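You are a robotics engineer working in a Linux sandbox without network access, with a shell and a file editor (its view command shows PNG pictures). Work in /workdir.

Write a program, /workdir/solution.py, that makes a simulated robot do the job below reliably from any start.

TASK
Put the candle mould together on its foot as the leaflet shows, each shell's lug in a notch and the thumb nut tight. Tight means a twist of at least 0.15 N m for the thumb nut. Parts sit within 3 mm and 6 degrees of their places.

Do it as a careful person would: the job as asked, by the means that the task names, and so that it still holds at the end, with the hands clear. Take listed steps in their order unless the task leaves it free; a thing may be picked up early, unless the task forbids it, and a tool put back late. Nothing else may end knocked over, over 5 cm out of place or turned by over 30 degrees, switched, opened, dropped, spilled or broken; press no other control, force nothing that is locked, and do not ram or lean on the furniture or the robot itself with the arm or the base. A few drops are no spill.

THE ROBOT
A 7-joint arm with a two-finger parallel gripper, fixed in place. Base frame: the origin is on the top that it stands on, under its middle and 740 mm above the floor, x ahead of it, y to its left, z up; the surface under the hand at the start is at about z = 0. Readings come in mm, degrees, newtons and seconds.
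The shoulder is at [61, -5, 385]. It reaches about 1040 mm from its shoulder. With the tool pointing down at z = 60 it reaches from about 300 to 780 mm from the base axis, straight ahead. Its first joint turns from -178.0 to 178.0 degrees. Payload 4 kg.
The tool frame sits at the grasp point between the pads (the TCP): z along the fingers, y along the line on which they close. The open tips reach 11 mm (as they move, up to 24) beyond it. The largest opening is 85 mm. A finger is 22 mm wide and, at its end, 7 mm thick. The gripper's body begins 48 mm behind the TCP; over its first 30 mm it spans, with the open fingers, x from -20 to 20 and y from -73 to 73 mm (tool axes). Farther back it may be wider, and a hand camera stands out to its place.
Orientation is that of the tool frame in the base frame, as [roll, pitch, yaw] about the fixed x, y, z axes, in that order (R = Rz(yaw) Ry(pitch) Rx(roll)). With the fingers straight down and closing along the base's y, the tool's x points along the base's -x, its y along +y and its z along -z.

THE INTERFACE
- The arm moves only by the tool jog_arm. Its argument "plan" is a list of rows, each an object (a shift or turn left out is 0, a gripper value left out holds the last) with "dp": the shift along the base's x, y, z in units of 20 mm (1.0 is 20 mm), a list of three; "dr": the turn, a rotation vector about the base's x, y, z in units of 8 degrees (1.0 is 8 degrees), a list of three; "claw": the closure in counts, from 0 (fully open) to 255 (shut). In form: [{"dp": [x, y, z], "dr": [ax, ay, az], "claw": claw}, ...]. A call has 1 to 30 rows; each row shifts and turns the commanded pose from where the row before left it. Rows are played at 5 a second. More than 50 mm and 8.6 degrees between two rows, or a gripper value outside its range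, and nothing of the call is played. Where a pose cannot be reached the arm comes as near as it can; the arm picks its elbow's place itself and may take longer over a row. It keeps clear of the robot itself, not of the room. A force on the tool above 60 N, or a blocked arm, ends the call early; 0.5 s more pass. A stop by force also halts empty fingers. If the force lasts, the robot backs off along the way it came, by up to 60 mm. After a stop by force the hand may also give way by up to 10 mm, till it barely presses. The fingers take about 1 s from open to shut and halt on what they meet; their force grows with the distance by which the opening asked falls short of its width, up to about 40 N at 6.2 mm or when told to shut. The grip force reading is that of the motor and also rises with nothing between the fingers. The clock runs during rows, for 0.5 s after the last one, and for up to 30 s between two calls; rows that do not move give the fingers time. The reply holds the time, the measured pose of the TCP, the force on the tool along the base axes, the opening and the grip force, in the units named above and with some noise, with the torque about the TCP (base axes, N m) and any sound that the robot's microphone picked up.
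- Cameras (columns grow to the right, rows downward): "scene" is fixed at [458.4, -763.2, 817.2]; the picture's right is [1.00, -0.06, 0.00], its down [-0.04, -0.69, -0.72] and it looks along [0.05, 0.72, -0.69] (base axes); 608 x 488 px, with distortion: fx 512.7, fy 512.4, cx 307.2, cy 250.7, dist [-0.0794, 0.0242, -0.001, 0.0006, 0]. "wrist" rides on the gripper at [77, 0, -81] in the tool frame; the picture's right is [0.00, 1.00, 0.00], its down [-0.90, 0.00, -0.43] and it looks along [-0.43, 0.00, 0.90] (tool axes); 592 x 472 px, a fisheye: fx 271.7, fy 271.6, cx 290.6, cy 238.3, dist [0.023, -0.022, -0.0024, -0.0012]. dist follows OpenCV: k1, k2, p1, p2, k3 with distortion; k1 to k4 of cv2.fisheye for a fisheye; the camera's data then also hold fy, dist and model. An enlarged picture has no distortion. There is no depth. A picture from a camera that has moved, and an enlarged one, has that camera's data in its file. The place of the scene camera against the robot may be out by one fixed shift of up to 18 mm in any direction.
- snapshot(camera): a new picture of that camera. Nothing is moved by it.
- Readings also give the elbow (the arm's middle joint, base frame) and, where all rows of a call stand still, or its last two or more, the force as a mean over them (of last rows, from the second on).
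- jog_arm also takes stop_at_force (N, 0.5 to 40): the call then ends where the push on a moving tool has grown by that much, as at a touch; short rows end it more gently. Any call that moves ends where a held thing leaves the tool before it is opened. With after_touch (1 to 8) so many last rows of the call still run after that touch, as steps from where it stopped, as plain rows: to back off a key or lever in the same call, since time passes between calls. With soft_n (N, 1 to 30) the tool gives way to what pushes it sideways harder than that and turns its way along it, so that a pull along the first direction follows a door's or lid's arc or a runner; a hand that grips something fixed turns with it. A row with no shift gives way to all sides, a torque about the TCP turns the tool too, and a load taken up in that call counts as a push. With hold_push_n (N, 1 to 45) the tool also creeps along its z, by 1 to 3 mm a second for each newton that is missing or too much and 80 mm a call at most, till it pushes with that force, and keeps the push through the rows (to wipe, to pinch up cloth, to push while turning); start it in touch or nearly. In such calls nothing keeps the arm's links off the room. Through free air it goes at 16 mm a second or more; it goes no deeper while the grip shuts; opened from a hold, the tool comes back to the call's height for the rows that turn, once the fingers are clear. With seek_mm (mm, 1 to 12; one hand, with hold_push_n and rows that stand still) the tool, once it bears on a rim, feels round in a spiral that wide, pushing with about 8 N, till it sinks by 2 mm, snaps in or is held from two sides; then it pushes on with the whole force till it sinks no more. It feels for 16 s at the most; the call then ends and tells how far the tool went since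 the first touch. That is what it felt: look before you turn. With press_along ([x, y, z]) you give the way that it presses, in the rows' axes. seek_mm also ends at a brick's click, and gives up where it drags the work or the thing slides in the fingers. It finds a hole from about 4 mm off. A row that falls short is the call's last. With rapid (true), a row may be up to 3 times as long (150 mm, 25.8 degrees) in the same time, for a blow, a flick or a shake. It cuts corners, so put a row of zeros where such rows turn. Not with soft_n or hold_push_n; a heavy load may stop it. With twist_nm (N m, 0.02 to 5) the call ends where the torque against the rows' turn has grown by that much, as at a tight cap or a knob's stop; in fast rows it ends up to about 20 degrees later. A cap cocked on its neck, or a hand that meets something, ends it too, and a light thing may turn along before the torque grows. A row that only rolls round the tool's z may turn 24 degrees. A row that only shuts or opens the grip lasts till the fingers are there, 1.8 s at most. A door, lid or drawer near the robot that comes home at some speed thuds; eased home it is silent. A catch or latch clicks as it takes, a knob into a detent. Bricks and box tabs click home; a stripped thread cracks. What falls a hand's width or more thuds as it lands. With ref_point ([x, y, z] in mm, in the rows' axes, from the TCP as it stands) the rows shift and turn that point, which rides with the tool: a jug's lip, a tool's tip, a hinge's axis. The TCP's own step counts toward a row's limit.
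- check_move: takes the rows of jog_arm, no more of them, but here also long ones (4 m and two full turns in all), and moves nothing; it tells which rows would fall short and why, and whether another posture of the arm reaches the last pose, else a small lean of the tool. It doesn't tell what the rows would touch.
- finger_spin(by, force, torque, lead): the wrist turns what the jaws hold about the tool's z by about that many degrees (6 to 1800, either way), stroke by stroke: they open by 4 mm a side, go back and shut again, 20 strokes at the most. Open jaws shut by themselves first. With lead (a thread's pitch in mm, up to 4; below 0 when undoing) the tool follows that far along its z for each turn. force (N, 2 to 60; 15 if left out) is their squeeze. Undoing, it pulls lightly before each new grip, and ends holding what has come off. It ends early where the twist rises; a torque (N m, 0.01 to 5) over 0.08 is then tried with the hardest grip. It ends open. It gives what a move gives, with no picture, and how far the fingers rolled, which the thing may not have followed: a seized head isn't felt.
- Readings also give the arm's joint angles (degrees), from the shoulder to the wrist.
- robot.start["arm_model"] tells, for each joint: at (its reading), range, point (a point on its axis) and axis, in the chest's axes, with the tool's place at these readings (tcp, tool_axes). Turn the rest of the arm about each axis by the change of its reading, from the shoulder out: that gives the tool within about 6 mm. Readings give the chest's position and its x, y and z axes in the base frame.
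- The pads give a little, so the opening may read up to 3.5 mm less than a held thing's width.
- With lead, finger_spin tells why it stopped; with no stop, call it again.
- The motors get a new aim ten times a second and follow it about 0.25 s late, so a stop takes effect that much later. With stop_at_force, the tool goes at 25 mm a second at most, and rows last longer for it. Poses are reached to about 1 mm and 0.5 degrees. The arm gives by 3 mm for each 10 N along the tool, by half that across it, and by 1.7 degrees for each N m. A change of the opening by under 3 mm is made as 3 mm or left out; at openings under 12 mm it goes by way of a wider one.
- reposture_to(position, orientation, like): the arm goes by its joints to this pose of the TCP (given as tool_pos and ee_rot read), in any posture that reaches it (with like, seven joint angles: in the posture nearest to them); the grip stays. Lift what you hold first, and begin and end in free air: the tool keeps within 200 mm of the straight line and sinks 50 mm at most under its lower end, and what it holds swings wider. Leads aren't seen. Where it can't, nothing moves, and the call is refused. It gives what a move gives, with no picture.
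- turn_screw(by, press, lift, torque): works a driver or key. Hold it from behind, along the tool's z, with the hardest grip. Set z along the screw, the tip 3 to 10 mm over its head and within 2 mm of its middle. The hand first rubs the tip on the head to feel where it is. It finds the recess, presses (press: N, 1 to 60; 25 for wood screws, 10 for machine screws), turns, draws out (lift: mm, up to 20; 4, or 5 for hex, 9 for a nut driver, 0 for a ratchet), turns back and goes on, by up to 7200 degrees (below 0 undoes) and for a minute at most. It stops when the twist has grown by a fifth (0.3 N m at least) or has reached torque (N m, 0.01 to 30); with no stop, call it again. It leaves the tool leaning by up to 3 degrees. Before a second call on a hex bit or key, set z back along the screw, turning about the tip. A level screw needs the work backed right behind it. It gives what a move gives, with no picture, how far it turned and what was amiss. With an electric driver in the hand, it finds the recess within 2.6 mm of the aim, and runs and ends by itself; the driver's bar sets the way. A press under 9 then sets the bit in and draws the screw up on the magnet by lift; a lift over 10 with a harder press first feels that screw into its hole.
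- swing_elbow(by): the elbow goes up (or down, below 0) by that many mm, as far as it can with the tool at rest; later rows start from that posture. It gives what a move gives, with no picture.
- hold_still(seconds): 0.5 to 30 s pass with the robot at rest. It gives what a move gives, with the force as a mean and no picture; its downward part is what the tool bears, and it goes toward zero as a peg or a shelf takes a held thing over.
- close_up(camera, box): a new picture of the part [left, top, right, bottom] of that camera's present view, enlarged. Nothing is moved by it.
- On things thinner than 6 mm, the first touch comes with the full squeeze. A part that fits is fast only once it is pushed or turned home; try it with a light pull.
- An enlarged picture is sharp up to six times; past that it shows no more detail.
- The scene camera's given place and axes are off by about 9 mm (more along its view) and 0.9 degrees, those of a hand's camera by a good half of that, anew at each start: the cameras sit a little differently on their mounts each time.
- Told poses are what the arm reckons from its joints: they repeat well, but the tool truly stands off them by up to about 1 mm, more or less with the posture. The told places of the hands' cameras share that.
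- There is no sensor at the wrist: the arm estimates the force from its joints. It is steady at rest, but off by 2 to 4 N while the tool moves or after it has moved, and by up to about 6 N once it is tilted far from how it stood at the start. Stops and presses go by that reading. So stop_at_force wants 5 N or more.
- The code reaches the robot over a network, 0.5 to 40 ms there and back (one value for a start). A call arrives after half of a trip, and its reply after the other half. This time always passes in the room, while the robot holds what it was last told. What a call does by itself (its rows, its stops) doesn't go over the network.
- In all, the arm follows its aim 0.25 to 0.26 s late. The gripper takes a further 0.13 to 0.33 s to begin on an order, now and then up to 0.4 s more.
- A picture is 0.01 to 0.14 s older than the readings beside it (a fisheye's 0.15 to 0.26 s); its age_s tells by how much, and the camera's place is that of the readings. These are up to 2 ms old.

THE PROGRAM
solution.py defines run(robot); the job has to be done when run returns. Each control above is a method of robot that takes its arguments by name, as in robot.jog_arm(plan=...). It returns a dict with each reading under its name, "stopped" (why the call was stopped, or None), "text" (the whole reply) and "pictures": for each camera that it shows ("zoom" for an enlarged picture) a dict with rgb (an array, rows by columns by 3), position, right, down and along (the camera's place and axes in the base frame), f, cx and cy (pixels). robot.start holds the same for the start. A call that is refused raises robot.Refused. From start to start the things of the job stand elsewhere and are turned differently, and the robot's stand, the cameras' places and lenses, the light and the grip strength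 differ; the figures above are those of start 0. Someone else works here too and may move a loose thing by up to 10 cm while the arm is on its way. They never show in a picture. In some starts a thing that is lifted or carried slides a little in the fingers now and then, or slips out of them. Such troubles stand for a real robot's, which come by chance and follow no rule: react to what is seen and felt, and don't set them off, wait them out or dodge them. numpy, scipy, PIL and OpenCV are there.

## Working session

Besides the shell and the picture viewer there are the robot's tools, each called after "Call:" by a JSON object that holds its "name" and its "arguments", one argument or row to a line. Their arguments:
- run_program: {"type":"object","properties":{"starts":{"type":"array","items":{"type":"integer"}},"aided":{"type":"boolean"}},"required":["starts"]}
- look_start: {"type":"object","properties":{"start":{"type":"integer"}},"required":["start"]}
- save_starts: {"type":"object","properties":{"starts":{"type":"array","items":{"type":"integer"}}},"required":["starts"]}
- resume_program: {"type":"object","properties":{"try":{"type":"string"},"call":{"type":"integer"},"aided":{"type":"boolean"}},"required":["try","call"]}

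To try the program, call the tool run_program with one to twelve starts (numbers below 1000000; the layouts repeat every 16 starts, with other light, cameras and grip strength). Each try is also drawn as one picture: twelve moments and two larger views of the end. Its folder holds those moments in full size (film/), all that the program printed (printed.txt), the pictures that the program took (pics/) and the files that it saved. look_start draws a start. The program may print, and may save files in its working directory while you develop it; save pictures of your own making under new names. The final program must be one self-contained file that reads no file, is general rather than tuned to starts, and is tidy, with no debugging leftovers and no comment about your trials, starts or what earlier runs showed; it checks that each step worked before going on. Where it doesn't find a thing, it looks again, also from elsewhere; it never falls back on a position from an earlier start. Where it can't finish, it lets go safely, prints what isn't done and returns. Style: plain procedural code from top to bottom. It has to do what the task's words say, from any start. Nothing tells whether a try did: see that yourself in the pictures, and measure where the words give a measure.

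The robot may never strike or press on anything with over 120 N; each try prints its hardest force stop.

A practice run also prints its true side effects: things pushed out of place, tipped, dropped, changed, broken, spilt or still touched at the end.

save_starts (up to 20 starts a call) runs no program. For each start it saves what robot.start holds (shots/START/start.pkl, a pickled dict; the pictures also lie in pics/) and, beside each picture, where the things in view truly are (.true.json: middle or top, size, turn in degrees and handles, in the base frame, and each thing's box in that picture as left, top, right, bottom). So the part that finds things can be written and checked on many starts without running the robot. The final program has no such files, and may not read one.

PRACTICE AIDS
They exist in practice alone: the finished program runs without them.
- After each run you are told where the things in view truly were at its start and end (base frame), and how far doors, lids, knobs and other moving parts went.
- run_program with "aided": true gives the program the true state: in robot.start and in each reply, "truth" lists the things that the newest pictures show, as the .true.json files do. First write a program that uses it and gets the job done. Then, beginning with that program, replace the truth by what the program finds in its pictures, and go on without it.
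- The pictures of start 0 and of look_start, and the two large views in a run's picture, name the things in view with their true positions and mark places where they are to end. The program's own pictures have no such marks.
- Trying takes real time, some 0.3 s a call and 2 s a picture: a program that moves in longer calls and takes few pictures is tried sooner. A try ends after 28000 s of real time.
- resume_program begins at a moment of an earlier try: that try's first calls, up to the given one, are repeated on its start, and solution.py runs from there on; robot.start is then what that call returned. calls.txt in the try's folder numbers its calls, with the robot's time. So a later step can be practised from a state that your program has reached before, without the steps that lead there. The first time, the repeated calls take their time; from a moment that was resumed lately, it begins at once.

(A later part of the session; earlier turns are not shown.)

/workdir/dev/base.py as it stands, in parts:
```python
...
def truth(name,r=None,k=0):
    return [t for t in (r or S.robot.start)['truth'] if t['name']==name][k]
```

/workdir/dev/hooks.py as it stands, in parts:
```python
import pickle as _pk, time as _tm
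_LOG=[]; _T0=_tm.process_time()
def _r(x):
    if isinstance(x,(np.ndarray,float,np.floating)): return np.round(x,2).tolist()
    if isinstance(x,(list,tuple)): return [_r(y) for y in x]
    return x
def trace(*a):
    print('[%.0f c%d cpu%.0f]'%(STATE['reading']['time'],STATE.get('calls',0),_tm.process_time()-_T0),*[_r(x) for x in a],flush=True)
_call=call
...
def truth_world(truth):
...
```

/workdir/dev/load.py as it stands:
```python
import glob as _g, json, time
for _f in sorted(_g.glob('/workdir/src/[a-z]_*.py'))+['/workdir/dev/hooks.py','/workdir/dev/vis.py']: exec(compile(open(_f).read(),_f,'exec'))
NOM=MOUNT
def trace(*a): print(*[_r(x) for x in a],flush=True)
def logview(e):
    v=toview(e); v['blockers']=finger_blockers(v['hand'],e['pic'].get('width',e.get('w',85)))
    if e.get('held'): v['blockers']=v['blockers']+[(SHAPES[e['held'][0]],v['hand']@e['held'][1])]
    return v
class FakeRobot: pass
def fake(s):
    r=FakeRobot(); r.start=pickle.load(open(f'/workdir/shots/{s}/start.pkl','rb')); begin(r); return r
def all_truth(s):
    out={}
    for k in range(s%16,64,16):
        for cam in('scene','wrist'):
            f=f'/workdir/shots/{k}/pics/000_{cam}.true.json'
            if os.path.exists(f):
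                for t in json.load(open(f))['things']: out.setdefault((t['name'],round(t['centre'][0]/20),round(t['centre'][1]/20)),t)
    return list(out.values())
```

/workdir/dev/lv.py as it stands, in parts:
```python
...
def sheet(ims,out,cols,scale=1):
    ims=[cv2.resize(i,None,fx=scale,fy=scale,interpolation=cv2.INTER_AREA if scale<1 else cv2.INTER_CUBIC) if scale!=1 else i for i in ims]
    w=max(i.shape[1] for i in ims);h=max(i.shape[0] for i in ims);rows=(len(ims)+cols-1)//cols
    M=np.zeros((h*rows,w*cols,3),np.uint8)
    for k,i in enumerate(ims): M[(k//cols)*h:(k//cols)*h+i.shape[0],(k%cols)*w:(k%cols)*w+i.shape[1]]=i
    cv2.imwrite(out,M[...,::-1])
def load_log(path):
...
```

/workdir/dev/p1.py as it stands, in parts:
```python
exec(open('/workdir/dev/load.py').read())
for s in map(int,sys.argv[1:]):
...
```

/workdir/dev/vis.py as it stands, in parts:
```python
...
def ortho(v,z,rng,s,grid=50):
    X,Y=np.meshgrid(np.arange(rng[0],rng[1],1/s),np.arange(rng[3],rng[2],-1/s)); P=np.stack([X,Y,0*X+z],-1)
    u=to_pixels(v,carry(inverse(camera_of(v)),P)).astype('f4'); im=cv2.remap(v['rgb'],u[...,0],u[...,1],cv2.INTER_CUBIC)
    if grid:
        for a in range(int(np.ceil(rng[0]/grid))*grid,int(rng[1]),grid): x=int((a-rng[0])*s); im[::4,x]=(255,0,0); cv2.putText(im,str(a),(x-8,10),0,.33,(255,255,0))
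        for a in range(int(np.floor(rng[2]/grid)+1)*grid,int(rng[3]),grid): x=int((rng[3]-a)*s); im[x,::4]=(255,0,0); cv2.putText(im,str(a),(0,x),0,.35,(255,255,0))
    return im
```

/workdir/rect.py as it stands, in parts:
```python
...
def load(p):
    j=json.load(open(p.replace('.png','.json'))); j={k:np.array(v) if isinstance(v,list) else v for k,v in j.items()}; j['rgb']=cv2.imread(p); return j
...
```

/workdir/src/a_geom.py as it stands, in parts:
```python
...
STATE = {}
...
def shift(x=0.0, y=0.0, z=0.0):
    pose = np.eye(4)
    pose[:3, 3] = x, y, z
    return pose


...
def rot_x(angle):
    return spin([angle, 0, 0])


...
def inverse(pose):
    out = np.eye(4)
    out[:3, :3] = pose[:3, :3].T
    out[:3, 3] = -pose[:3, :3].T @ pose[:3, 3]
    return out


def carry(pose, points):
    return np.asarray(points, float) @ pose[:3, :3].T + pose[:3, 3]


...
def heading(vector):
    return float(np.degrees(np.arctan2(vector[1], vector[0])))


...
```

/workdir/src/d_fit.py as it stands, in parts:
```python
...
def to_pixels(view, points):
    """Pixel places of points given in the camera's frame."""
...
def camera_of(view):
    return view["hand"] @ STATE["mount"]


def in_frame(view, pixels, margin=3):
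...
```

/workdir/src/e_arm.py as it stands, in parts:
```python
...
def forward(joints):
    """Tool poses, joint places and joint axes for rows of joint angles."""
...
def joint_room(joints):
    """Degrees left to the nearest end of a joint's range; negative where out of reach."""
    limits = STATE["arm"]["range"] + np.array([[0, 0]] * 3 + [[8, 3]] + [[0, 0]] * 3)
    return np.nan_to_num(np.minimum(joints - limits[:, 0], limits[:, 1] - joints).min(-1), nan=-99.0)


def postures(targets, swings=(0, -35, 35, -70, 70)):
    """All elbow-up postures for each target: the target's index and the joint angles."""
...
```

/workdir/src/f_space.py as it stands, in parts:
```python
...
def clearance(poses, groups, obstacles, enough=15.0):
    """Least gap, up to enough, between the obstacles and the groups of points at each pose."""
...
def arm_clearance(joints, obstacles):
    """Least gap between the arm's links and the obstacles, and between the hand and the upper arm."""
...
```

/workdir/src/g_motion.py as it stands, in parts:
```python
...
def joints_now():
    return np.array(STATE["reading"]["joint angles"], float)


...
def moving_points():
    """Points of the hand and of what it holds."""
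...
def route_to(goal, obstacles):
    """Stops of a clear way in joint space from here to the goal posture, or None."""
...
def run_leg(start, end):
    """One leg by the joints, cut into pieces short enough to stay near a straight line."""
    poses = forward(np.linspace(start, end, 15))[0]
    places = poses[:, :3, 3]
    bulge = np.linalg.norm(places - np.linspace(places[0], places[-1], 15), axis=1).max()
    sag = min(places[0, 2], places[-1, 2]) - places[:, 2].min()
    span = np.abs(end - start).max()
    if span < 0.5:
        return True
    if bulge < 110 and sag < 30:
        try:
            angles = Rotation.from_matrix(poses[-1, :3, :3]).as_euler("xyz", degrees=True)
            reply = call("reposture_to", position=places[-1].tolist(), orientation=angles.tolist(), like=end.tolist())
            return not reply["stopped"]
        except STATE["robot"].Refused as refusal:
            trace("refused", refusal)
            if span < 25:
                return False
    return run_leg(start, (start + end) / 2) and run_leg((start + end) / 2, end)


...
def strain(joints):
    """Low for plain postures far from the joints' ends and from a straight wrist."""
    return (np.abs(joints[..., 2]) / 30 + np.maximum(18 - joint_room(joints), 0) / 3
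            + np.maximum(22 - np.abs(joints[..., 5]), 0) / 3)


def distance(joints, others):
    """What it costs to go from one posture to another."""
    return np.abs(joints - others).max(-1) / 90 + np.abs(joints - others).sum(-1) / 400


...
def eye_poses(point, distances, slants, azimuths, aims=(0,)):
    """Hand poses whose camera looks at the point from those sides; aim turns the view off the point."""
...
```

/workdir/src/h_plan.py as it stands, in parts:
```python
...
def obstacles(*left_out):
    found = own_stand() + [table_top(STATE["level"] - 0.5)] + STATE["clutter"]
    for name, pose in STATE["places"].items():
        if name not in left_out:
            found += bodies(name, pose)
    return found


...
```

```bash
cd /workdir; for d in runs/011_*; do echo $d $(stat -c %y $d/solution.py | cut -c12-19) $(stat -c %y $d/truth.pkl | cut -c12-19) $(stat -c %y $d/printed.txt | cut -c12-19) $(grep calibrated $d/printed.txt); done
```

```text
runs/011_start0 01:44:32 01:44:34 01:46:26 [69 c60 cpu8] calibrated 0.51 [0.51, 0.47] [70.45, -2.24, -68.08] [0.25, -0.17, -0.14] [378.68, 10.5, 0.28] 61.31
runs/011_start1 01:44:33 01:44:34 01:46:56 [100 c65 cpu8] calibrated 0.52 [0.52, 0.46] [72.16, 1.8, -76.38] [-0.19, 0.55, -0.79] [349.75, -70.73, -0.89] 123.79
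runs/011_start10 01:43:40 01:43:41 01:45:25 [58 c55 cpu6] calibrated 0.5 [0.5, 0.44] [73.69, 3.94, -89.13] [-0.68, 0.29, 0.33] [323.37, -77.24, 1.2] -166.76
runs/011_start11 01:44:32 01:44:34 01:46:20 [58 c55 cpu8] calibrated 0.58 [0.58, 0.52] [80.77, -4.05, -77.55] [-0.23, -0.03, 0.36] [313.3, -44.24, -2.29] -30.59
runs/011_start2 01:44:06 01:44:07 01:45:58 [59 c55 cpu7] calibrated 0.55 [0.55, 0.49] [74.99, 1.33, -76.14] [0.71, 0.39, -0.11] [327.78, 29.77, 1.9] 133.1
runs/011_start3 01:43:40 01:43:41 01:45:48 [69 c61 cpu8] calibrated 0.55 [0.55, 0.49] [83.36, 3.63, -91.92] [-0.49, 0.01, 0.02] [323.23, 212.4, 1.18] 153.29
runs/011_start4 01:43:37 01:43:39 01:44:23
runs/011_start5 01:43:40 01:43:41 01:45:27 [59 c55 cpu6] calibrated 0.55 [0.55, 0.47] [79.73, 4.93, -92.67] [0.6, 0.03, -0.04] [287.37, -85.17, 0.81] -141.98
runs/011_start6 01:44:02 01:44:03 01:46:42 [108 c69 cpu9] calibrated 0.53 [0.53, 0.46] [74.04, -1.06, -78.68] [-0.05, 0.2, -0.2] [328.58, -93.69, 1.78] -116.94
runs/011_start7 01:44:03 01:44:05 01:46:00 [68 c59 cpu8] calibrated 0.57 [0.57, 0.5] [75.36, 0.44, -81.51] [0.25, -0.5, 0.93] [280.08, 187.28, 1.53] 34.97
runs/011_start8 01:44:04 01:44:05 01:46:01 [66 c58 cpu8] calibrated 0.54 [0.54, 0.46] [78.03, 1.88, -78.98] [0.59, -0.32, 0.63] [548.71, 199.27, 0.47] 97.45
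runs/011_start9 01:44:32 01:44:34 01:46:30 [73 c60 cpu8] calibrated 0.58 [0.58, 0.49] [76.53, 0.28, -83.55] [0.04, -0.57, 0.19] [365.63, -88.29, 1.38] -117.07
```

```bash
cd /workdir && python3 - <<'EOF'
p='/workdir/dev/hooks.py'; s=open(p).read()
s=s.replace("*[_r(x) for x in a],flush=True)","*[_r(x) for x in a],file=_TR,flush=True)")
s=s.replace("_LOG=[];","import sys as _sys, resource as _rs\n_TR=_sys.stdout if 'OFFLINE' in globals() else open('trace.txt','w')\n_LOG=[];")
open(p,'w').write(s)
p='/workdir/dev/load.py'; s=open(p).read()
open(p,'w').write("OFFLINE=True\n"+s)
p='/workdir/src/g_motion.py'; s=open(p).read()
s=s.replace('trace("refused", refusal)','trace("refused", str(refusal), np.round(joints_now()), np.round(start), np.round(end))')
open(p,'w').write(s)
EOF
python3 - <<'EOF'
import sys; sys.path.insert(0,'/workdir/dev')
from lv import *
L=load_log('/workdir/runs/011_start11')
S=[e['pic']['rgb'] for e in L if e['tag']=='survey']; H=[e['pic']['rgb'] for e in L if e['tag']=='half']; F=[e['pic']['rgb'] for e in L if e['tag']=='fingers']
print([ (round(e['pic']['f']),e['pic']['rgb'].shape) for e in L if e['tag']=='half'][:2])
sheet(S[1:5]+H[2:8]+F,'/workdir/pics/v.png',4,0.8)
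EOF
```

```text
[(402, (592, 592, 3)), (254, (592, 592, 3))]
```

View /workdir/pics/v.png

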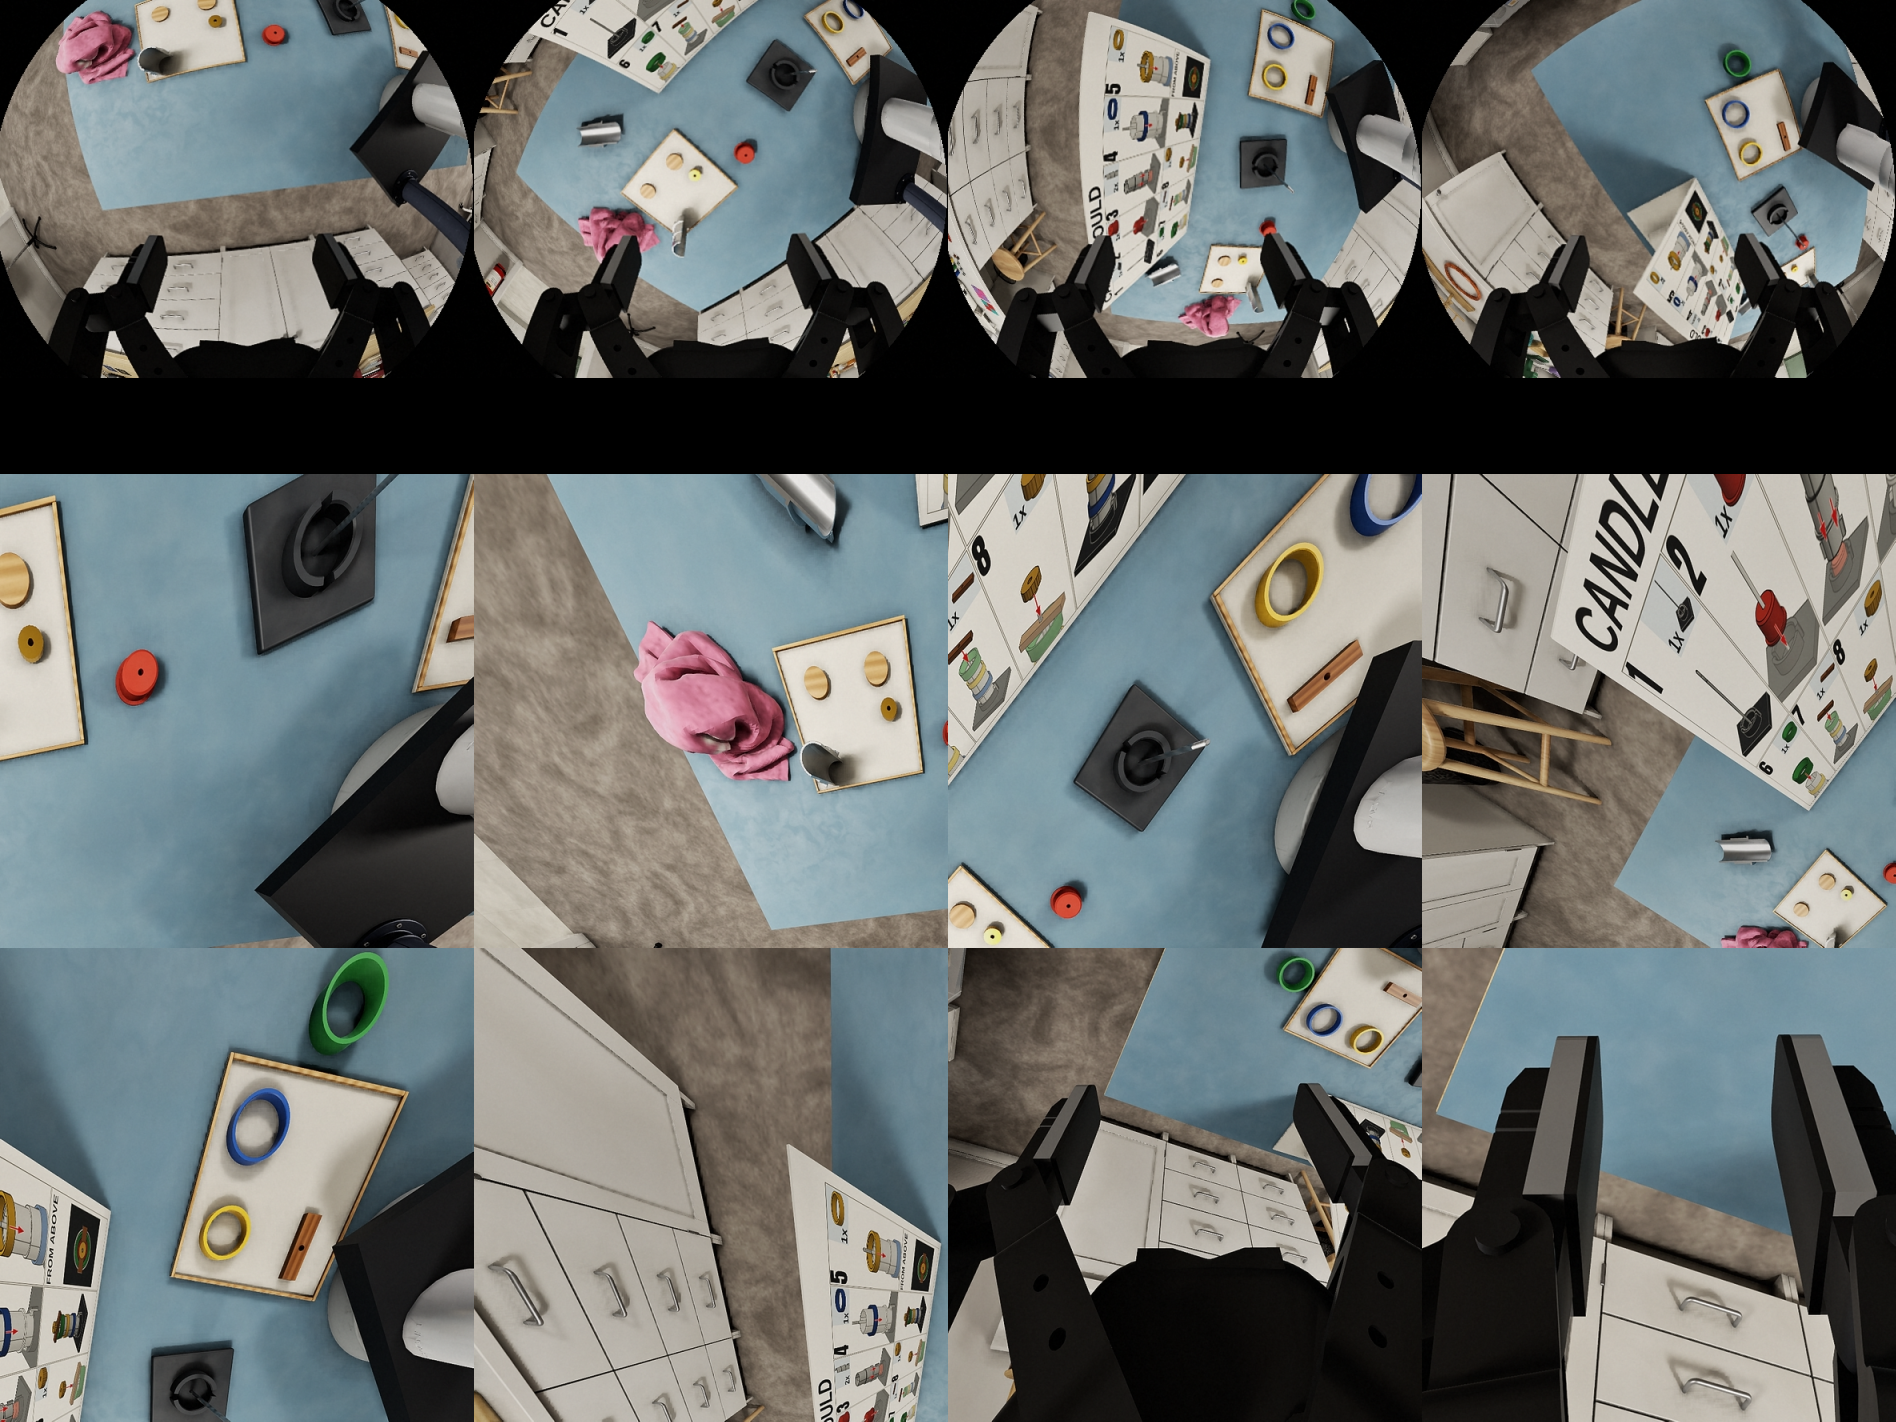

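```bash
cd /workdir && cat > dev/r1.py <<'EOF'
exec(open('/workdir/dev/load.py').read())
for s in (6,1):
    r=fake(s); truth_world(pickle.load(open(f'runs/011_start{s}/truth.pkl','rb')))
    L=[e for e in load_log(f'runs/011_start{s}') if e['tag']=='cal']; e=L[2]
    STATE['mount']=L[3]['mount']; STATE['reading']=dict(r.start); STATE['reading']['joint angles']=e['q']; STATE['reading']['gripper_width']=85
    print(s,[np.round(x['q']).astype(int).tolist() for x in L])
    around=obstacles(); point=carry(STATE['places']['foot'],[0,0,80])
    hands=eye_poses(point,[210],[52],heading(point)+180+np.arange(-40,41,10),(0,10,20,-10,-20))
    hands=hands[clearance(hands,moving_points(),around,25)>=25]; joints=postures(hands)[1]; joints=joints[arm_clearance(joints,around)>0]
    for k in np.argsort(strain(joints)+distance(joints,joints_now()))[:1]:
        rt=route_to(joints[k],around); print(np.round(rt))
        for a,b in zip(rt,rt[1:]):
            Q=np.linspace(a,b,9); P,pl,_=forward(Q)
            for q,p,l,c in zip(Q,P,pl,arm_clearance(Q,around)): print(np.round(q),np.round(p[:3,3]),'wrist',np.round(l[5]),round(c))
print(STATE['arm']['range'])
EOF
python3 dev/r1.py; sed -n 44,58p runs/011_start6/calls.txt
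```

```text
6 [[-25, 8, 0, 114, -6, 66, -29], [2, 30, -1, 99, 13, 73, 24], [13, 37, -1, 111, 25, 62, 22], [-76, 14, 1, 129, 149, -58, 142], [-67, 29, 0, 130, 137, -54, 157], [-3, 20, 33, 126, 156, -47, 156]]
[[ 13.  37.  -1. 111.  25.  62.  22.]
 [ 13.  30.  -1. 108.  23.  71.  27.]
 [-90.  31. -70. 145.  70.  35. 166.]
 [-87.  51. -70. 147.  86.  42. 151.]]
[ 13.  37.  -1. 111.  25.  62.  22.] [364. -45. 198.] wrist [467.  98. 453.] 56
[ 13.  36.  -1. 111.  25.  63.  23.] [365. -45. 206.] wrist [467.  98. 460.] 56
[ 13.  35.  -1. 111.  25.  64.  23.] [365. -45. 213.] wrist [468.  98. 468.] 57
[ 13.  34.  -1. 110.  25.  65.  24.] [365. -45. 221.] wrist [468.  98. 476.] 57
[ 13.  33.  -1. 110.  24.  66.  25.] [365. -45. 229.] wrist [468.  98. 484.] 58
[ 13.  33.  -1. 110.  24.  67.  25.] [365. -45. 237.] wrist [468.  98. 491.] 58
[ 13.  32.  -1. 109.  24.  69.  26.] [365. -45. 244.] wrist [468.  98. 499.] 58
[ 13.  31.  -1. 109.  24.  70.  26.] [365. -45. 252.] wrist [467.  98. 507.] 59
[ 13.  30.  -1. 108.  23.  71.  27.] [364. -45. 260.] wrist [467.  98. 515.] 59
[ 13.  30.  -1. 108.  23.  71.  27.] [364. -45. 260.] wrist [467.  98. 515.] 59
[  0.  30.  -9. 113.  29.  66.  44.] [350. -86. 242.] wrist [454.  48. 500.] 59
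[-13.  30. -18. 118.  35.  62.  62.] [ 333. -118.  225.] wrist [434.   3. 491.] 59
[-26.  30. -27. 122.  41.  57.  79.] [ 315. -142.  210.] wrist [407. -35. 486.] 59
[-39.  31. -35. 127.  47.  53.  96.] [ 299. -157.  198.] wrist [375. -67. 484.] 59
[-51.  31. -44. 132.  52.  48. 114.] [ 284. -166.  190.] wrist [339. -92. 485.] 59
[-64.  31. -53. 136.  58.  44. 131.] [ 272. -168.  186.] wrist [ 301. -110.  489.] 59
[-77.  31. -61. 141.  64.  39. 149.] [ 261. -166.  187.] wrist [ 261. -122.  493.] 59
[-90.  31. -70. 145.  70.  35. 166.] [ 253. -160.  192.] wrist [ 220. -126.  498.] 59
[-90.  31. -70. 145.  70.  35. 166.] [ 253. -160.  192.] wrist [ 220. -126.  498.] 59
[-90.  34. -70. 146.  72.  36. 164.] [ 252. -156.  185.] wrist [ 220. -129.  492.] 58
[-89.  36. -70. 146.  74.  36. 162.] [ 251. -153.  179.] wrist [ 220. -131.  486.] 57
[-89.  39. -70. 146.  76.  37. 160.] [ 251. -149.  172.] wrist [ 220. -134.  480.] 56
[-88.  41. -70. 146.  78.  38. 158.] [ 251. -145.  165.] wrist [ 220. -136.  473.] 55
[-88.  44. -70. 147.  80.  39. 156.] [ 251. -141.  159.] wrist [ 220. -138.  467.] 55
[-88.  46. -70. 147.  82.  40. 155.] [ 251. -137.  152.] wrist [ 220. -140.  460.] 55
[-87.  49. -70. 147.  84.  41. 153.] [ 252. -132.  146.] wrist [ 220. -141.  453.] 55
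[-87.  51. -70. 147.  86.  42. 151.] [ 253. -128.  139.] wrist [ 220. -142.  447.] 55
1 [[-20, 10, -2, 112, -5, 67, -30], [5, 28, 0, 103, 9, 62, 29], [14, 35, 0, 114, 22, 52, 27], [-84, 66, -86, 145, 83, 62, 148], [-62, 12, 0, 129, 154, -48, 129], [-45, 26, 0, 128, 149, -38, 140], [4, 23, 36, 122, 154, -50, 157]]
[[ 14.  35.  -0. 114.  22.  52.  27.]
 [-20.  32. -35. 148.  85.  24.  33.]]
[ 14.  35.  -0. 114.  22.  52.  27.] [382.  -9. 181.] wrist [452. 103. 462.] 57
[ 10.  35.  -5. 118.  30.  49.  28.] [375. -30. 175.] wrist [432.  90. 454.] 57
[  6.  34.  -9. 122.  38.  45.  29.] [369. -45. 168.] wrist [412.  79. 448.] 57
[  2.  34. -13. 126.  46.  42.  29.] [363. -53. 161.] wrist [391.  68. 444.] 57
[ -3.  33. -18. 131.  54.  38.  30.] [355. -54. 154.] wrist [368.  59. 442.] 58
[ -7.  33. -22. 135.  62.  35.  31.] [346. -50. 148.] wrist [345.  50. 442.] 58
[-11.  33. -26. 139.  70.  31.  31.] [333. -39. 144.] wrist [322.  41. 442.] 58
[-15.  32. -31. 143.  78.  28.  32.] [317. -24. 141.] wrist [298.  33. 445.] 58
[-20.  32. -35. 148.  85.  24.  33.] [295.  -6. 140.] wrist [273.  25. 448.] 59
[[-175.  175.]
 [-126.  126.]
 [-175.  175.]
 [   2.  145.]
 [-175.  175.]
 [-117.  117.]
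 [-175.  175.]]
44 44.7 s reposture_to
45 45.7 s hold_still
46 45.7 s close_up
47 48.1 s reposture_to
48 51.8 s reposture_to
49 54.0 s reposture_to
50 55.5 s reposture_to
51 58.1 s reposture_to
52 63.1 s reposture_to
53 68.5 s reposture_to
54 70.5 s reposture_to
55 74.9 s reposture_to
56 81.8 s reposture_to
57 85.6 s reposture_to
58 89.9 s reposture_to
```

```bash
cd /workdir && sed -i 's/\[\[8, 3\]\]/[[8, -1]]/' src/e_arm.py && cat >> dev/load.py <<'EOF'
def load_survey(run,s,calibrated=True):
    r=fake(s if os.path.exists(f'/workdir/shots/{s}') else s%16); d=f'/workdir/runs/{run}_start{s}'
    if calibrated and os.path.exists(d+'/state_cal.pkl'): STATE['mount']=pickle.load(open(d+'/state_cal.pkl','rb'))['mount']
    L=load_log(d); return L,[logview(e) for e in L if e['tag']=='survey']
def truth_places(s):
    keep=STATE['places'],STATE['clutter']; STATE['places'],STATE['clutter']={},[]
    truth_world(all_truth(s)); out=STATE['places']; STATE['places'],STATE['clutter']=keep; return out
EOF
cat > dev/c1.py <<'EOF'
exec(open('/workdir/dev/load.py').read())
a=np.arange(0,6.28,.4); ring=lambda r,z:np.c_[r*np.cos(a),r*np.sin(a),0*a+z]
pts={'plug':ring(10,26.6),'blue band':ring(28.6,14),'yellow band':ring(26,14),'collar':ring(27.5,21),'wick bar':np.c_[np.linspace(-30,30,16),4*np.sin(a*3),0*a+9],'thumb nut':ring(9,15),'foot':ring(45,13),'tray 1':ring(85,5),'table':ring(100,0),'leaflet':carry(shift(y=-96)@rot_x(-28),np.c_[200*np.cos(a*3),0*a,150+140*np.sin(a*5)])}
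res={k:[] for k in pts}
for s in (0,1,2,3,5,6,7,8,9,10,11):
    L,V=load_survey('011',s); T=truth_places(s); T['table']=T['foot']
    for n,p in pts.items():
        P=carry(T[n],p); o=sorted(V,key=lambda v:np.linalg.norm(camera_of(v)[:3,3]-P.mean(0)))[:2]
        for v in o:
            u=to_pixels(v,carry(inverse(camera_of(v)),P)); 
            if in_frame(v,u).all():
                c=np.median(v['rgb'][u[:,1].round().astype(int),u[:,0].round().astype(int)],0).astype('f4')/255
                h=cv2.cvtColor(c[None,None],cv2.COLOR_RGB2HSV)[0,0]; res[n].append((round(h[0]),round(h[1]*100),round(h[2]*100)))
for n in res: print(n,' '.join('%d/%d/%d'%x for x in res[n]))
ims=[]
for s in (0,1,2,3,4,5,6,7,8,9,10,11):
    L,V=load_survey('011',s); ims.append(V[2]['rgb'][:330,20:570])
sheet(ims,'pics/v.png',3,1)
EOF
python3 dev/c1.py
```

```text
plug 8/73/92 8/67/83 9/70/97 8/74/91 9/70/94 9/72/95 8/70/98 9/70/100 10/65/100 8/74/88 7/74/91 9/67/100 9/75/91 9/66/79 9/69/92 8/65/79 8/77/76 8/75/80
blue band 218/60/56 220/44/54 221/46/63 211/65/44 219/90/31 221/56/62 221/48/57 223/34/64 230/21/69 219/68/54 219/61/54 219/69/60 219/62/71 220/60/63 219/46/57 215/60/56 207/31/54 218/70/51 219/62/49 223/16/59 221/18/63
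yellow band 48/54/85 48/59/88 48/60/97 52/40/82 52/63/67 59/41/78 49/58/88 49/48/99 49/58/97 55/34/84 48/52/79 49/58/81 49/62/94 57/40/100 56/55/76 52/54/75 49/49/82 49/61/84 51/55/77 49/43/83
collar 120/41/56 116/43/53 116/41/60 117/56/40 113/42/58 133/51/54 131/42/62 128/50/61 129/52/53 119/40/49 125/29/63 123/51/55 120/32/76 136/56/55 137/43/63 103/31/52 111/29/67 134/51/48 138/49/48 130/43/45 129/46/44
wick bar 24/70/58 25/72/50 23/59/58 25/71/60 25/55/61 25/69/59 25/56/67 24/70/58 25/44/73 24/61/51 24/69/52 25/65/63 25/71/60 27/63/49 27/59/55 24/71/48 23/64/52 24/56/51 25/66/50 23/70/54 25/64/54
thumb nut 46/72/87 60/4/91 60/43/100 60/9/100 46/73/91 57/57/100 38/81/63 37/82/58 59/52/100 60/3/100 59/60/100 55/62/78 32/7/100 51/4/87 43/78/67 39/85/57 58/34/90
foot 225/3/28 240/3/30 165/3/24 180/1/32 180/3/24 190/5/22 210/6/25 210/3/25 240/2/28 200/11/22 215/10/25 180/4/25 201/16/24 180/2/22 200/4/28 202/12/19 212/10/26 270/2/18 120/1/22
tray 1 45/8/83 56/3/100 46/6/96 56/3/100 60/0/100 48/6/76 67/2/100 180/7/90 36/10/77 51/3/82 34/7/87
table 201/27/65 199/25/70 197/27/72 198/24/74 197/26/74 197/27/68 200/28/75 198/25/76 199/23/75 198/29/70 200/29/66 197/29/74 198/35/69 197/25/68 196/23/64 203/33/60 202/30/67 198/27/60 195/23/61
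leaflet 36/7/76 48/3/86 50/6/98 60/4/88 64/4/78 60/5/80 46/8/74 47/5/73
```

View /workdir/pics/v.png

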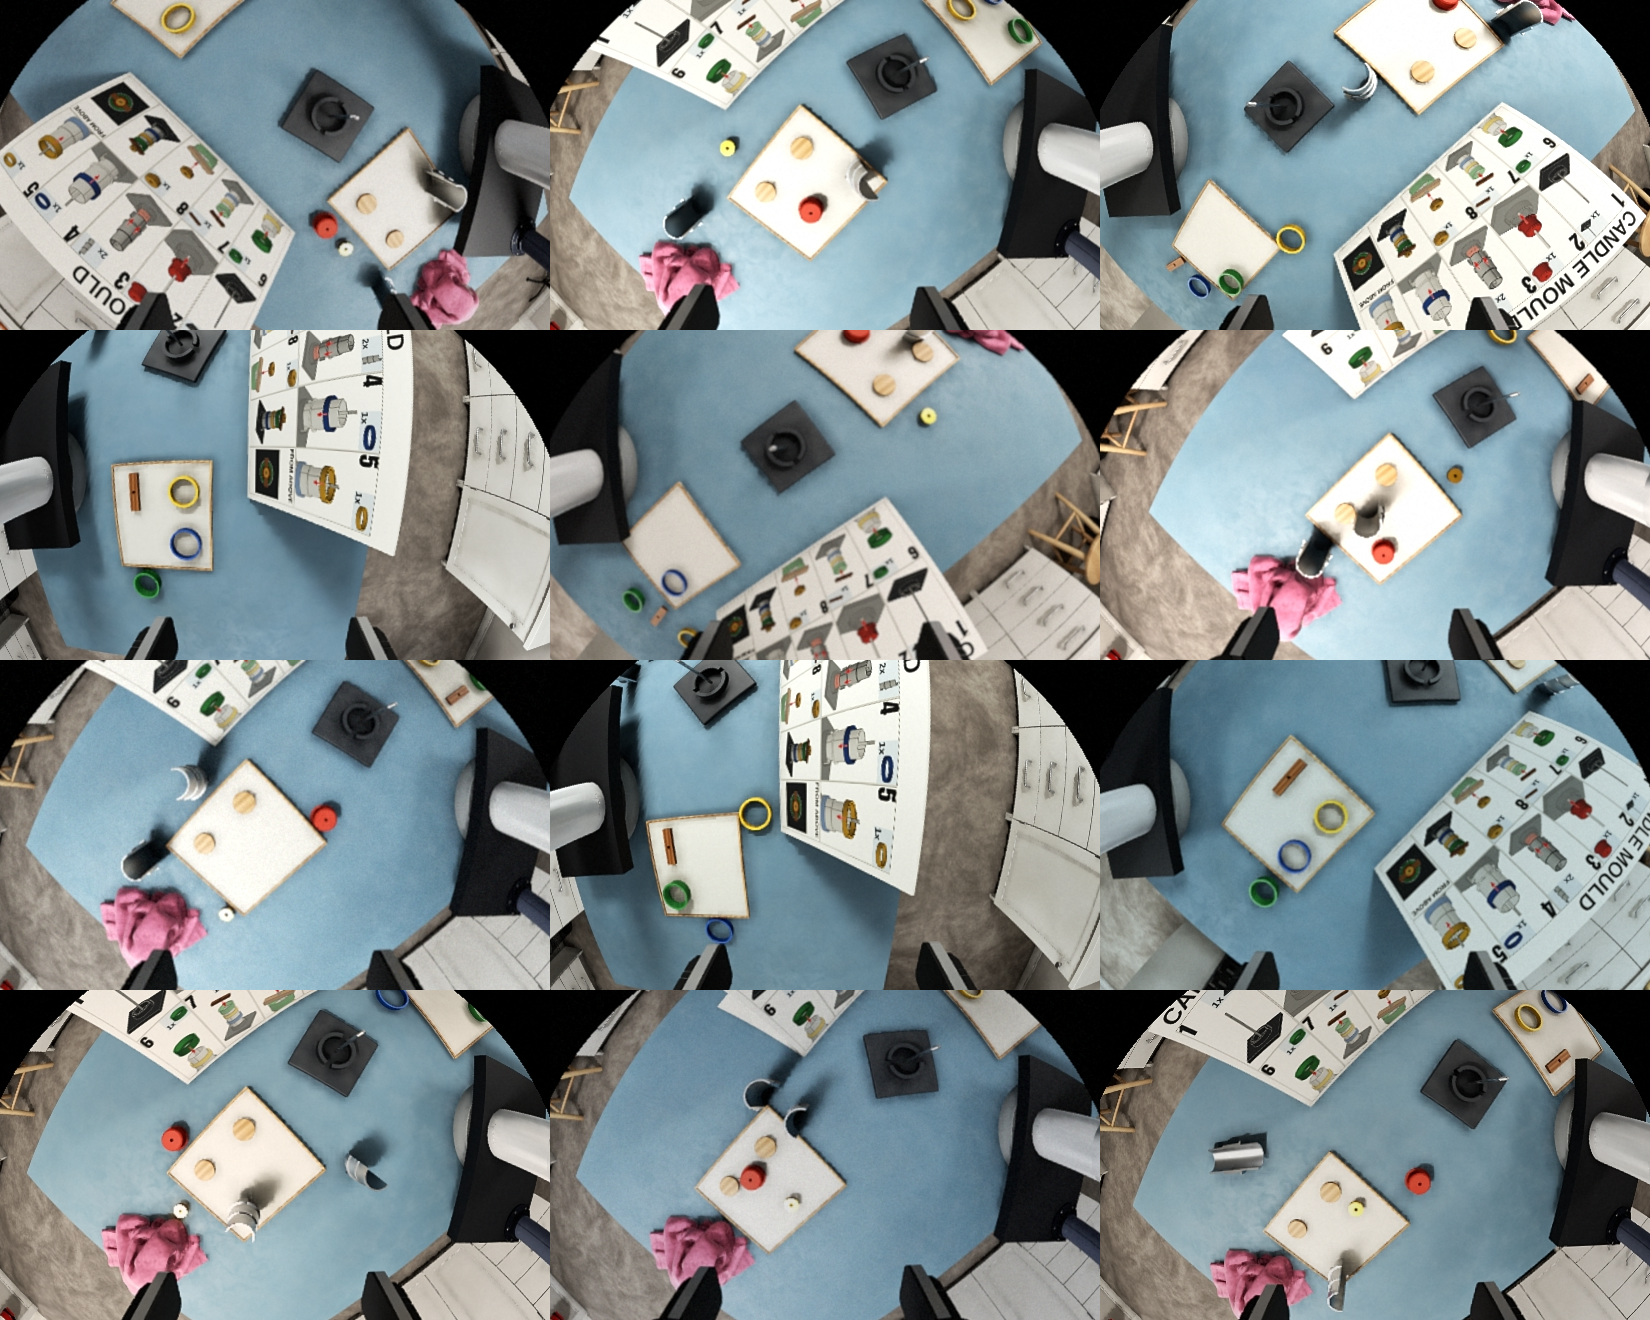

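```bash
cd /workdir && cat > dev/c2.py <<'EOF'
exec(open('/workdir/dev/load.py').read())
ims=[]
for s,n in ((1,'tray 1'),(2,'tray 1'),(3,'tray 1'),(7,'tray 1')):
    L,V=load_survey('011',s); T=truth_places(s); P=T[n]
    H=[logview(e) for e in L if e['tag']=='half']
    best=max((v for v in H if in_frame(v,to_pixels(v,carry(inverse(camera_of(v))@P,[[105,100,0],[-105,100,0],[105,-100,0],[-105,-100,0]]))).all()),key=lambda v:v['f']/np.linalg.norm(camera_of(v)[:3,3]-P[:3,3]),default=None)
    if best is None: continue
    v=dict(best); v['hand']=inverse(P)@v['hand']
    ims+=[ortho(v,z,(-120,120,-120,120),2.5,20) for z in (9,)]
sheet(ims,'pics/v.png',3,1)
EOF
python3 dev/c2.py
```

```text
(no output)
```

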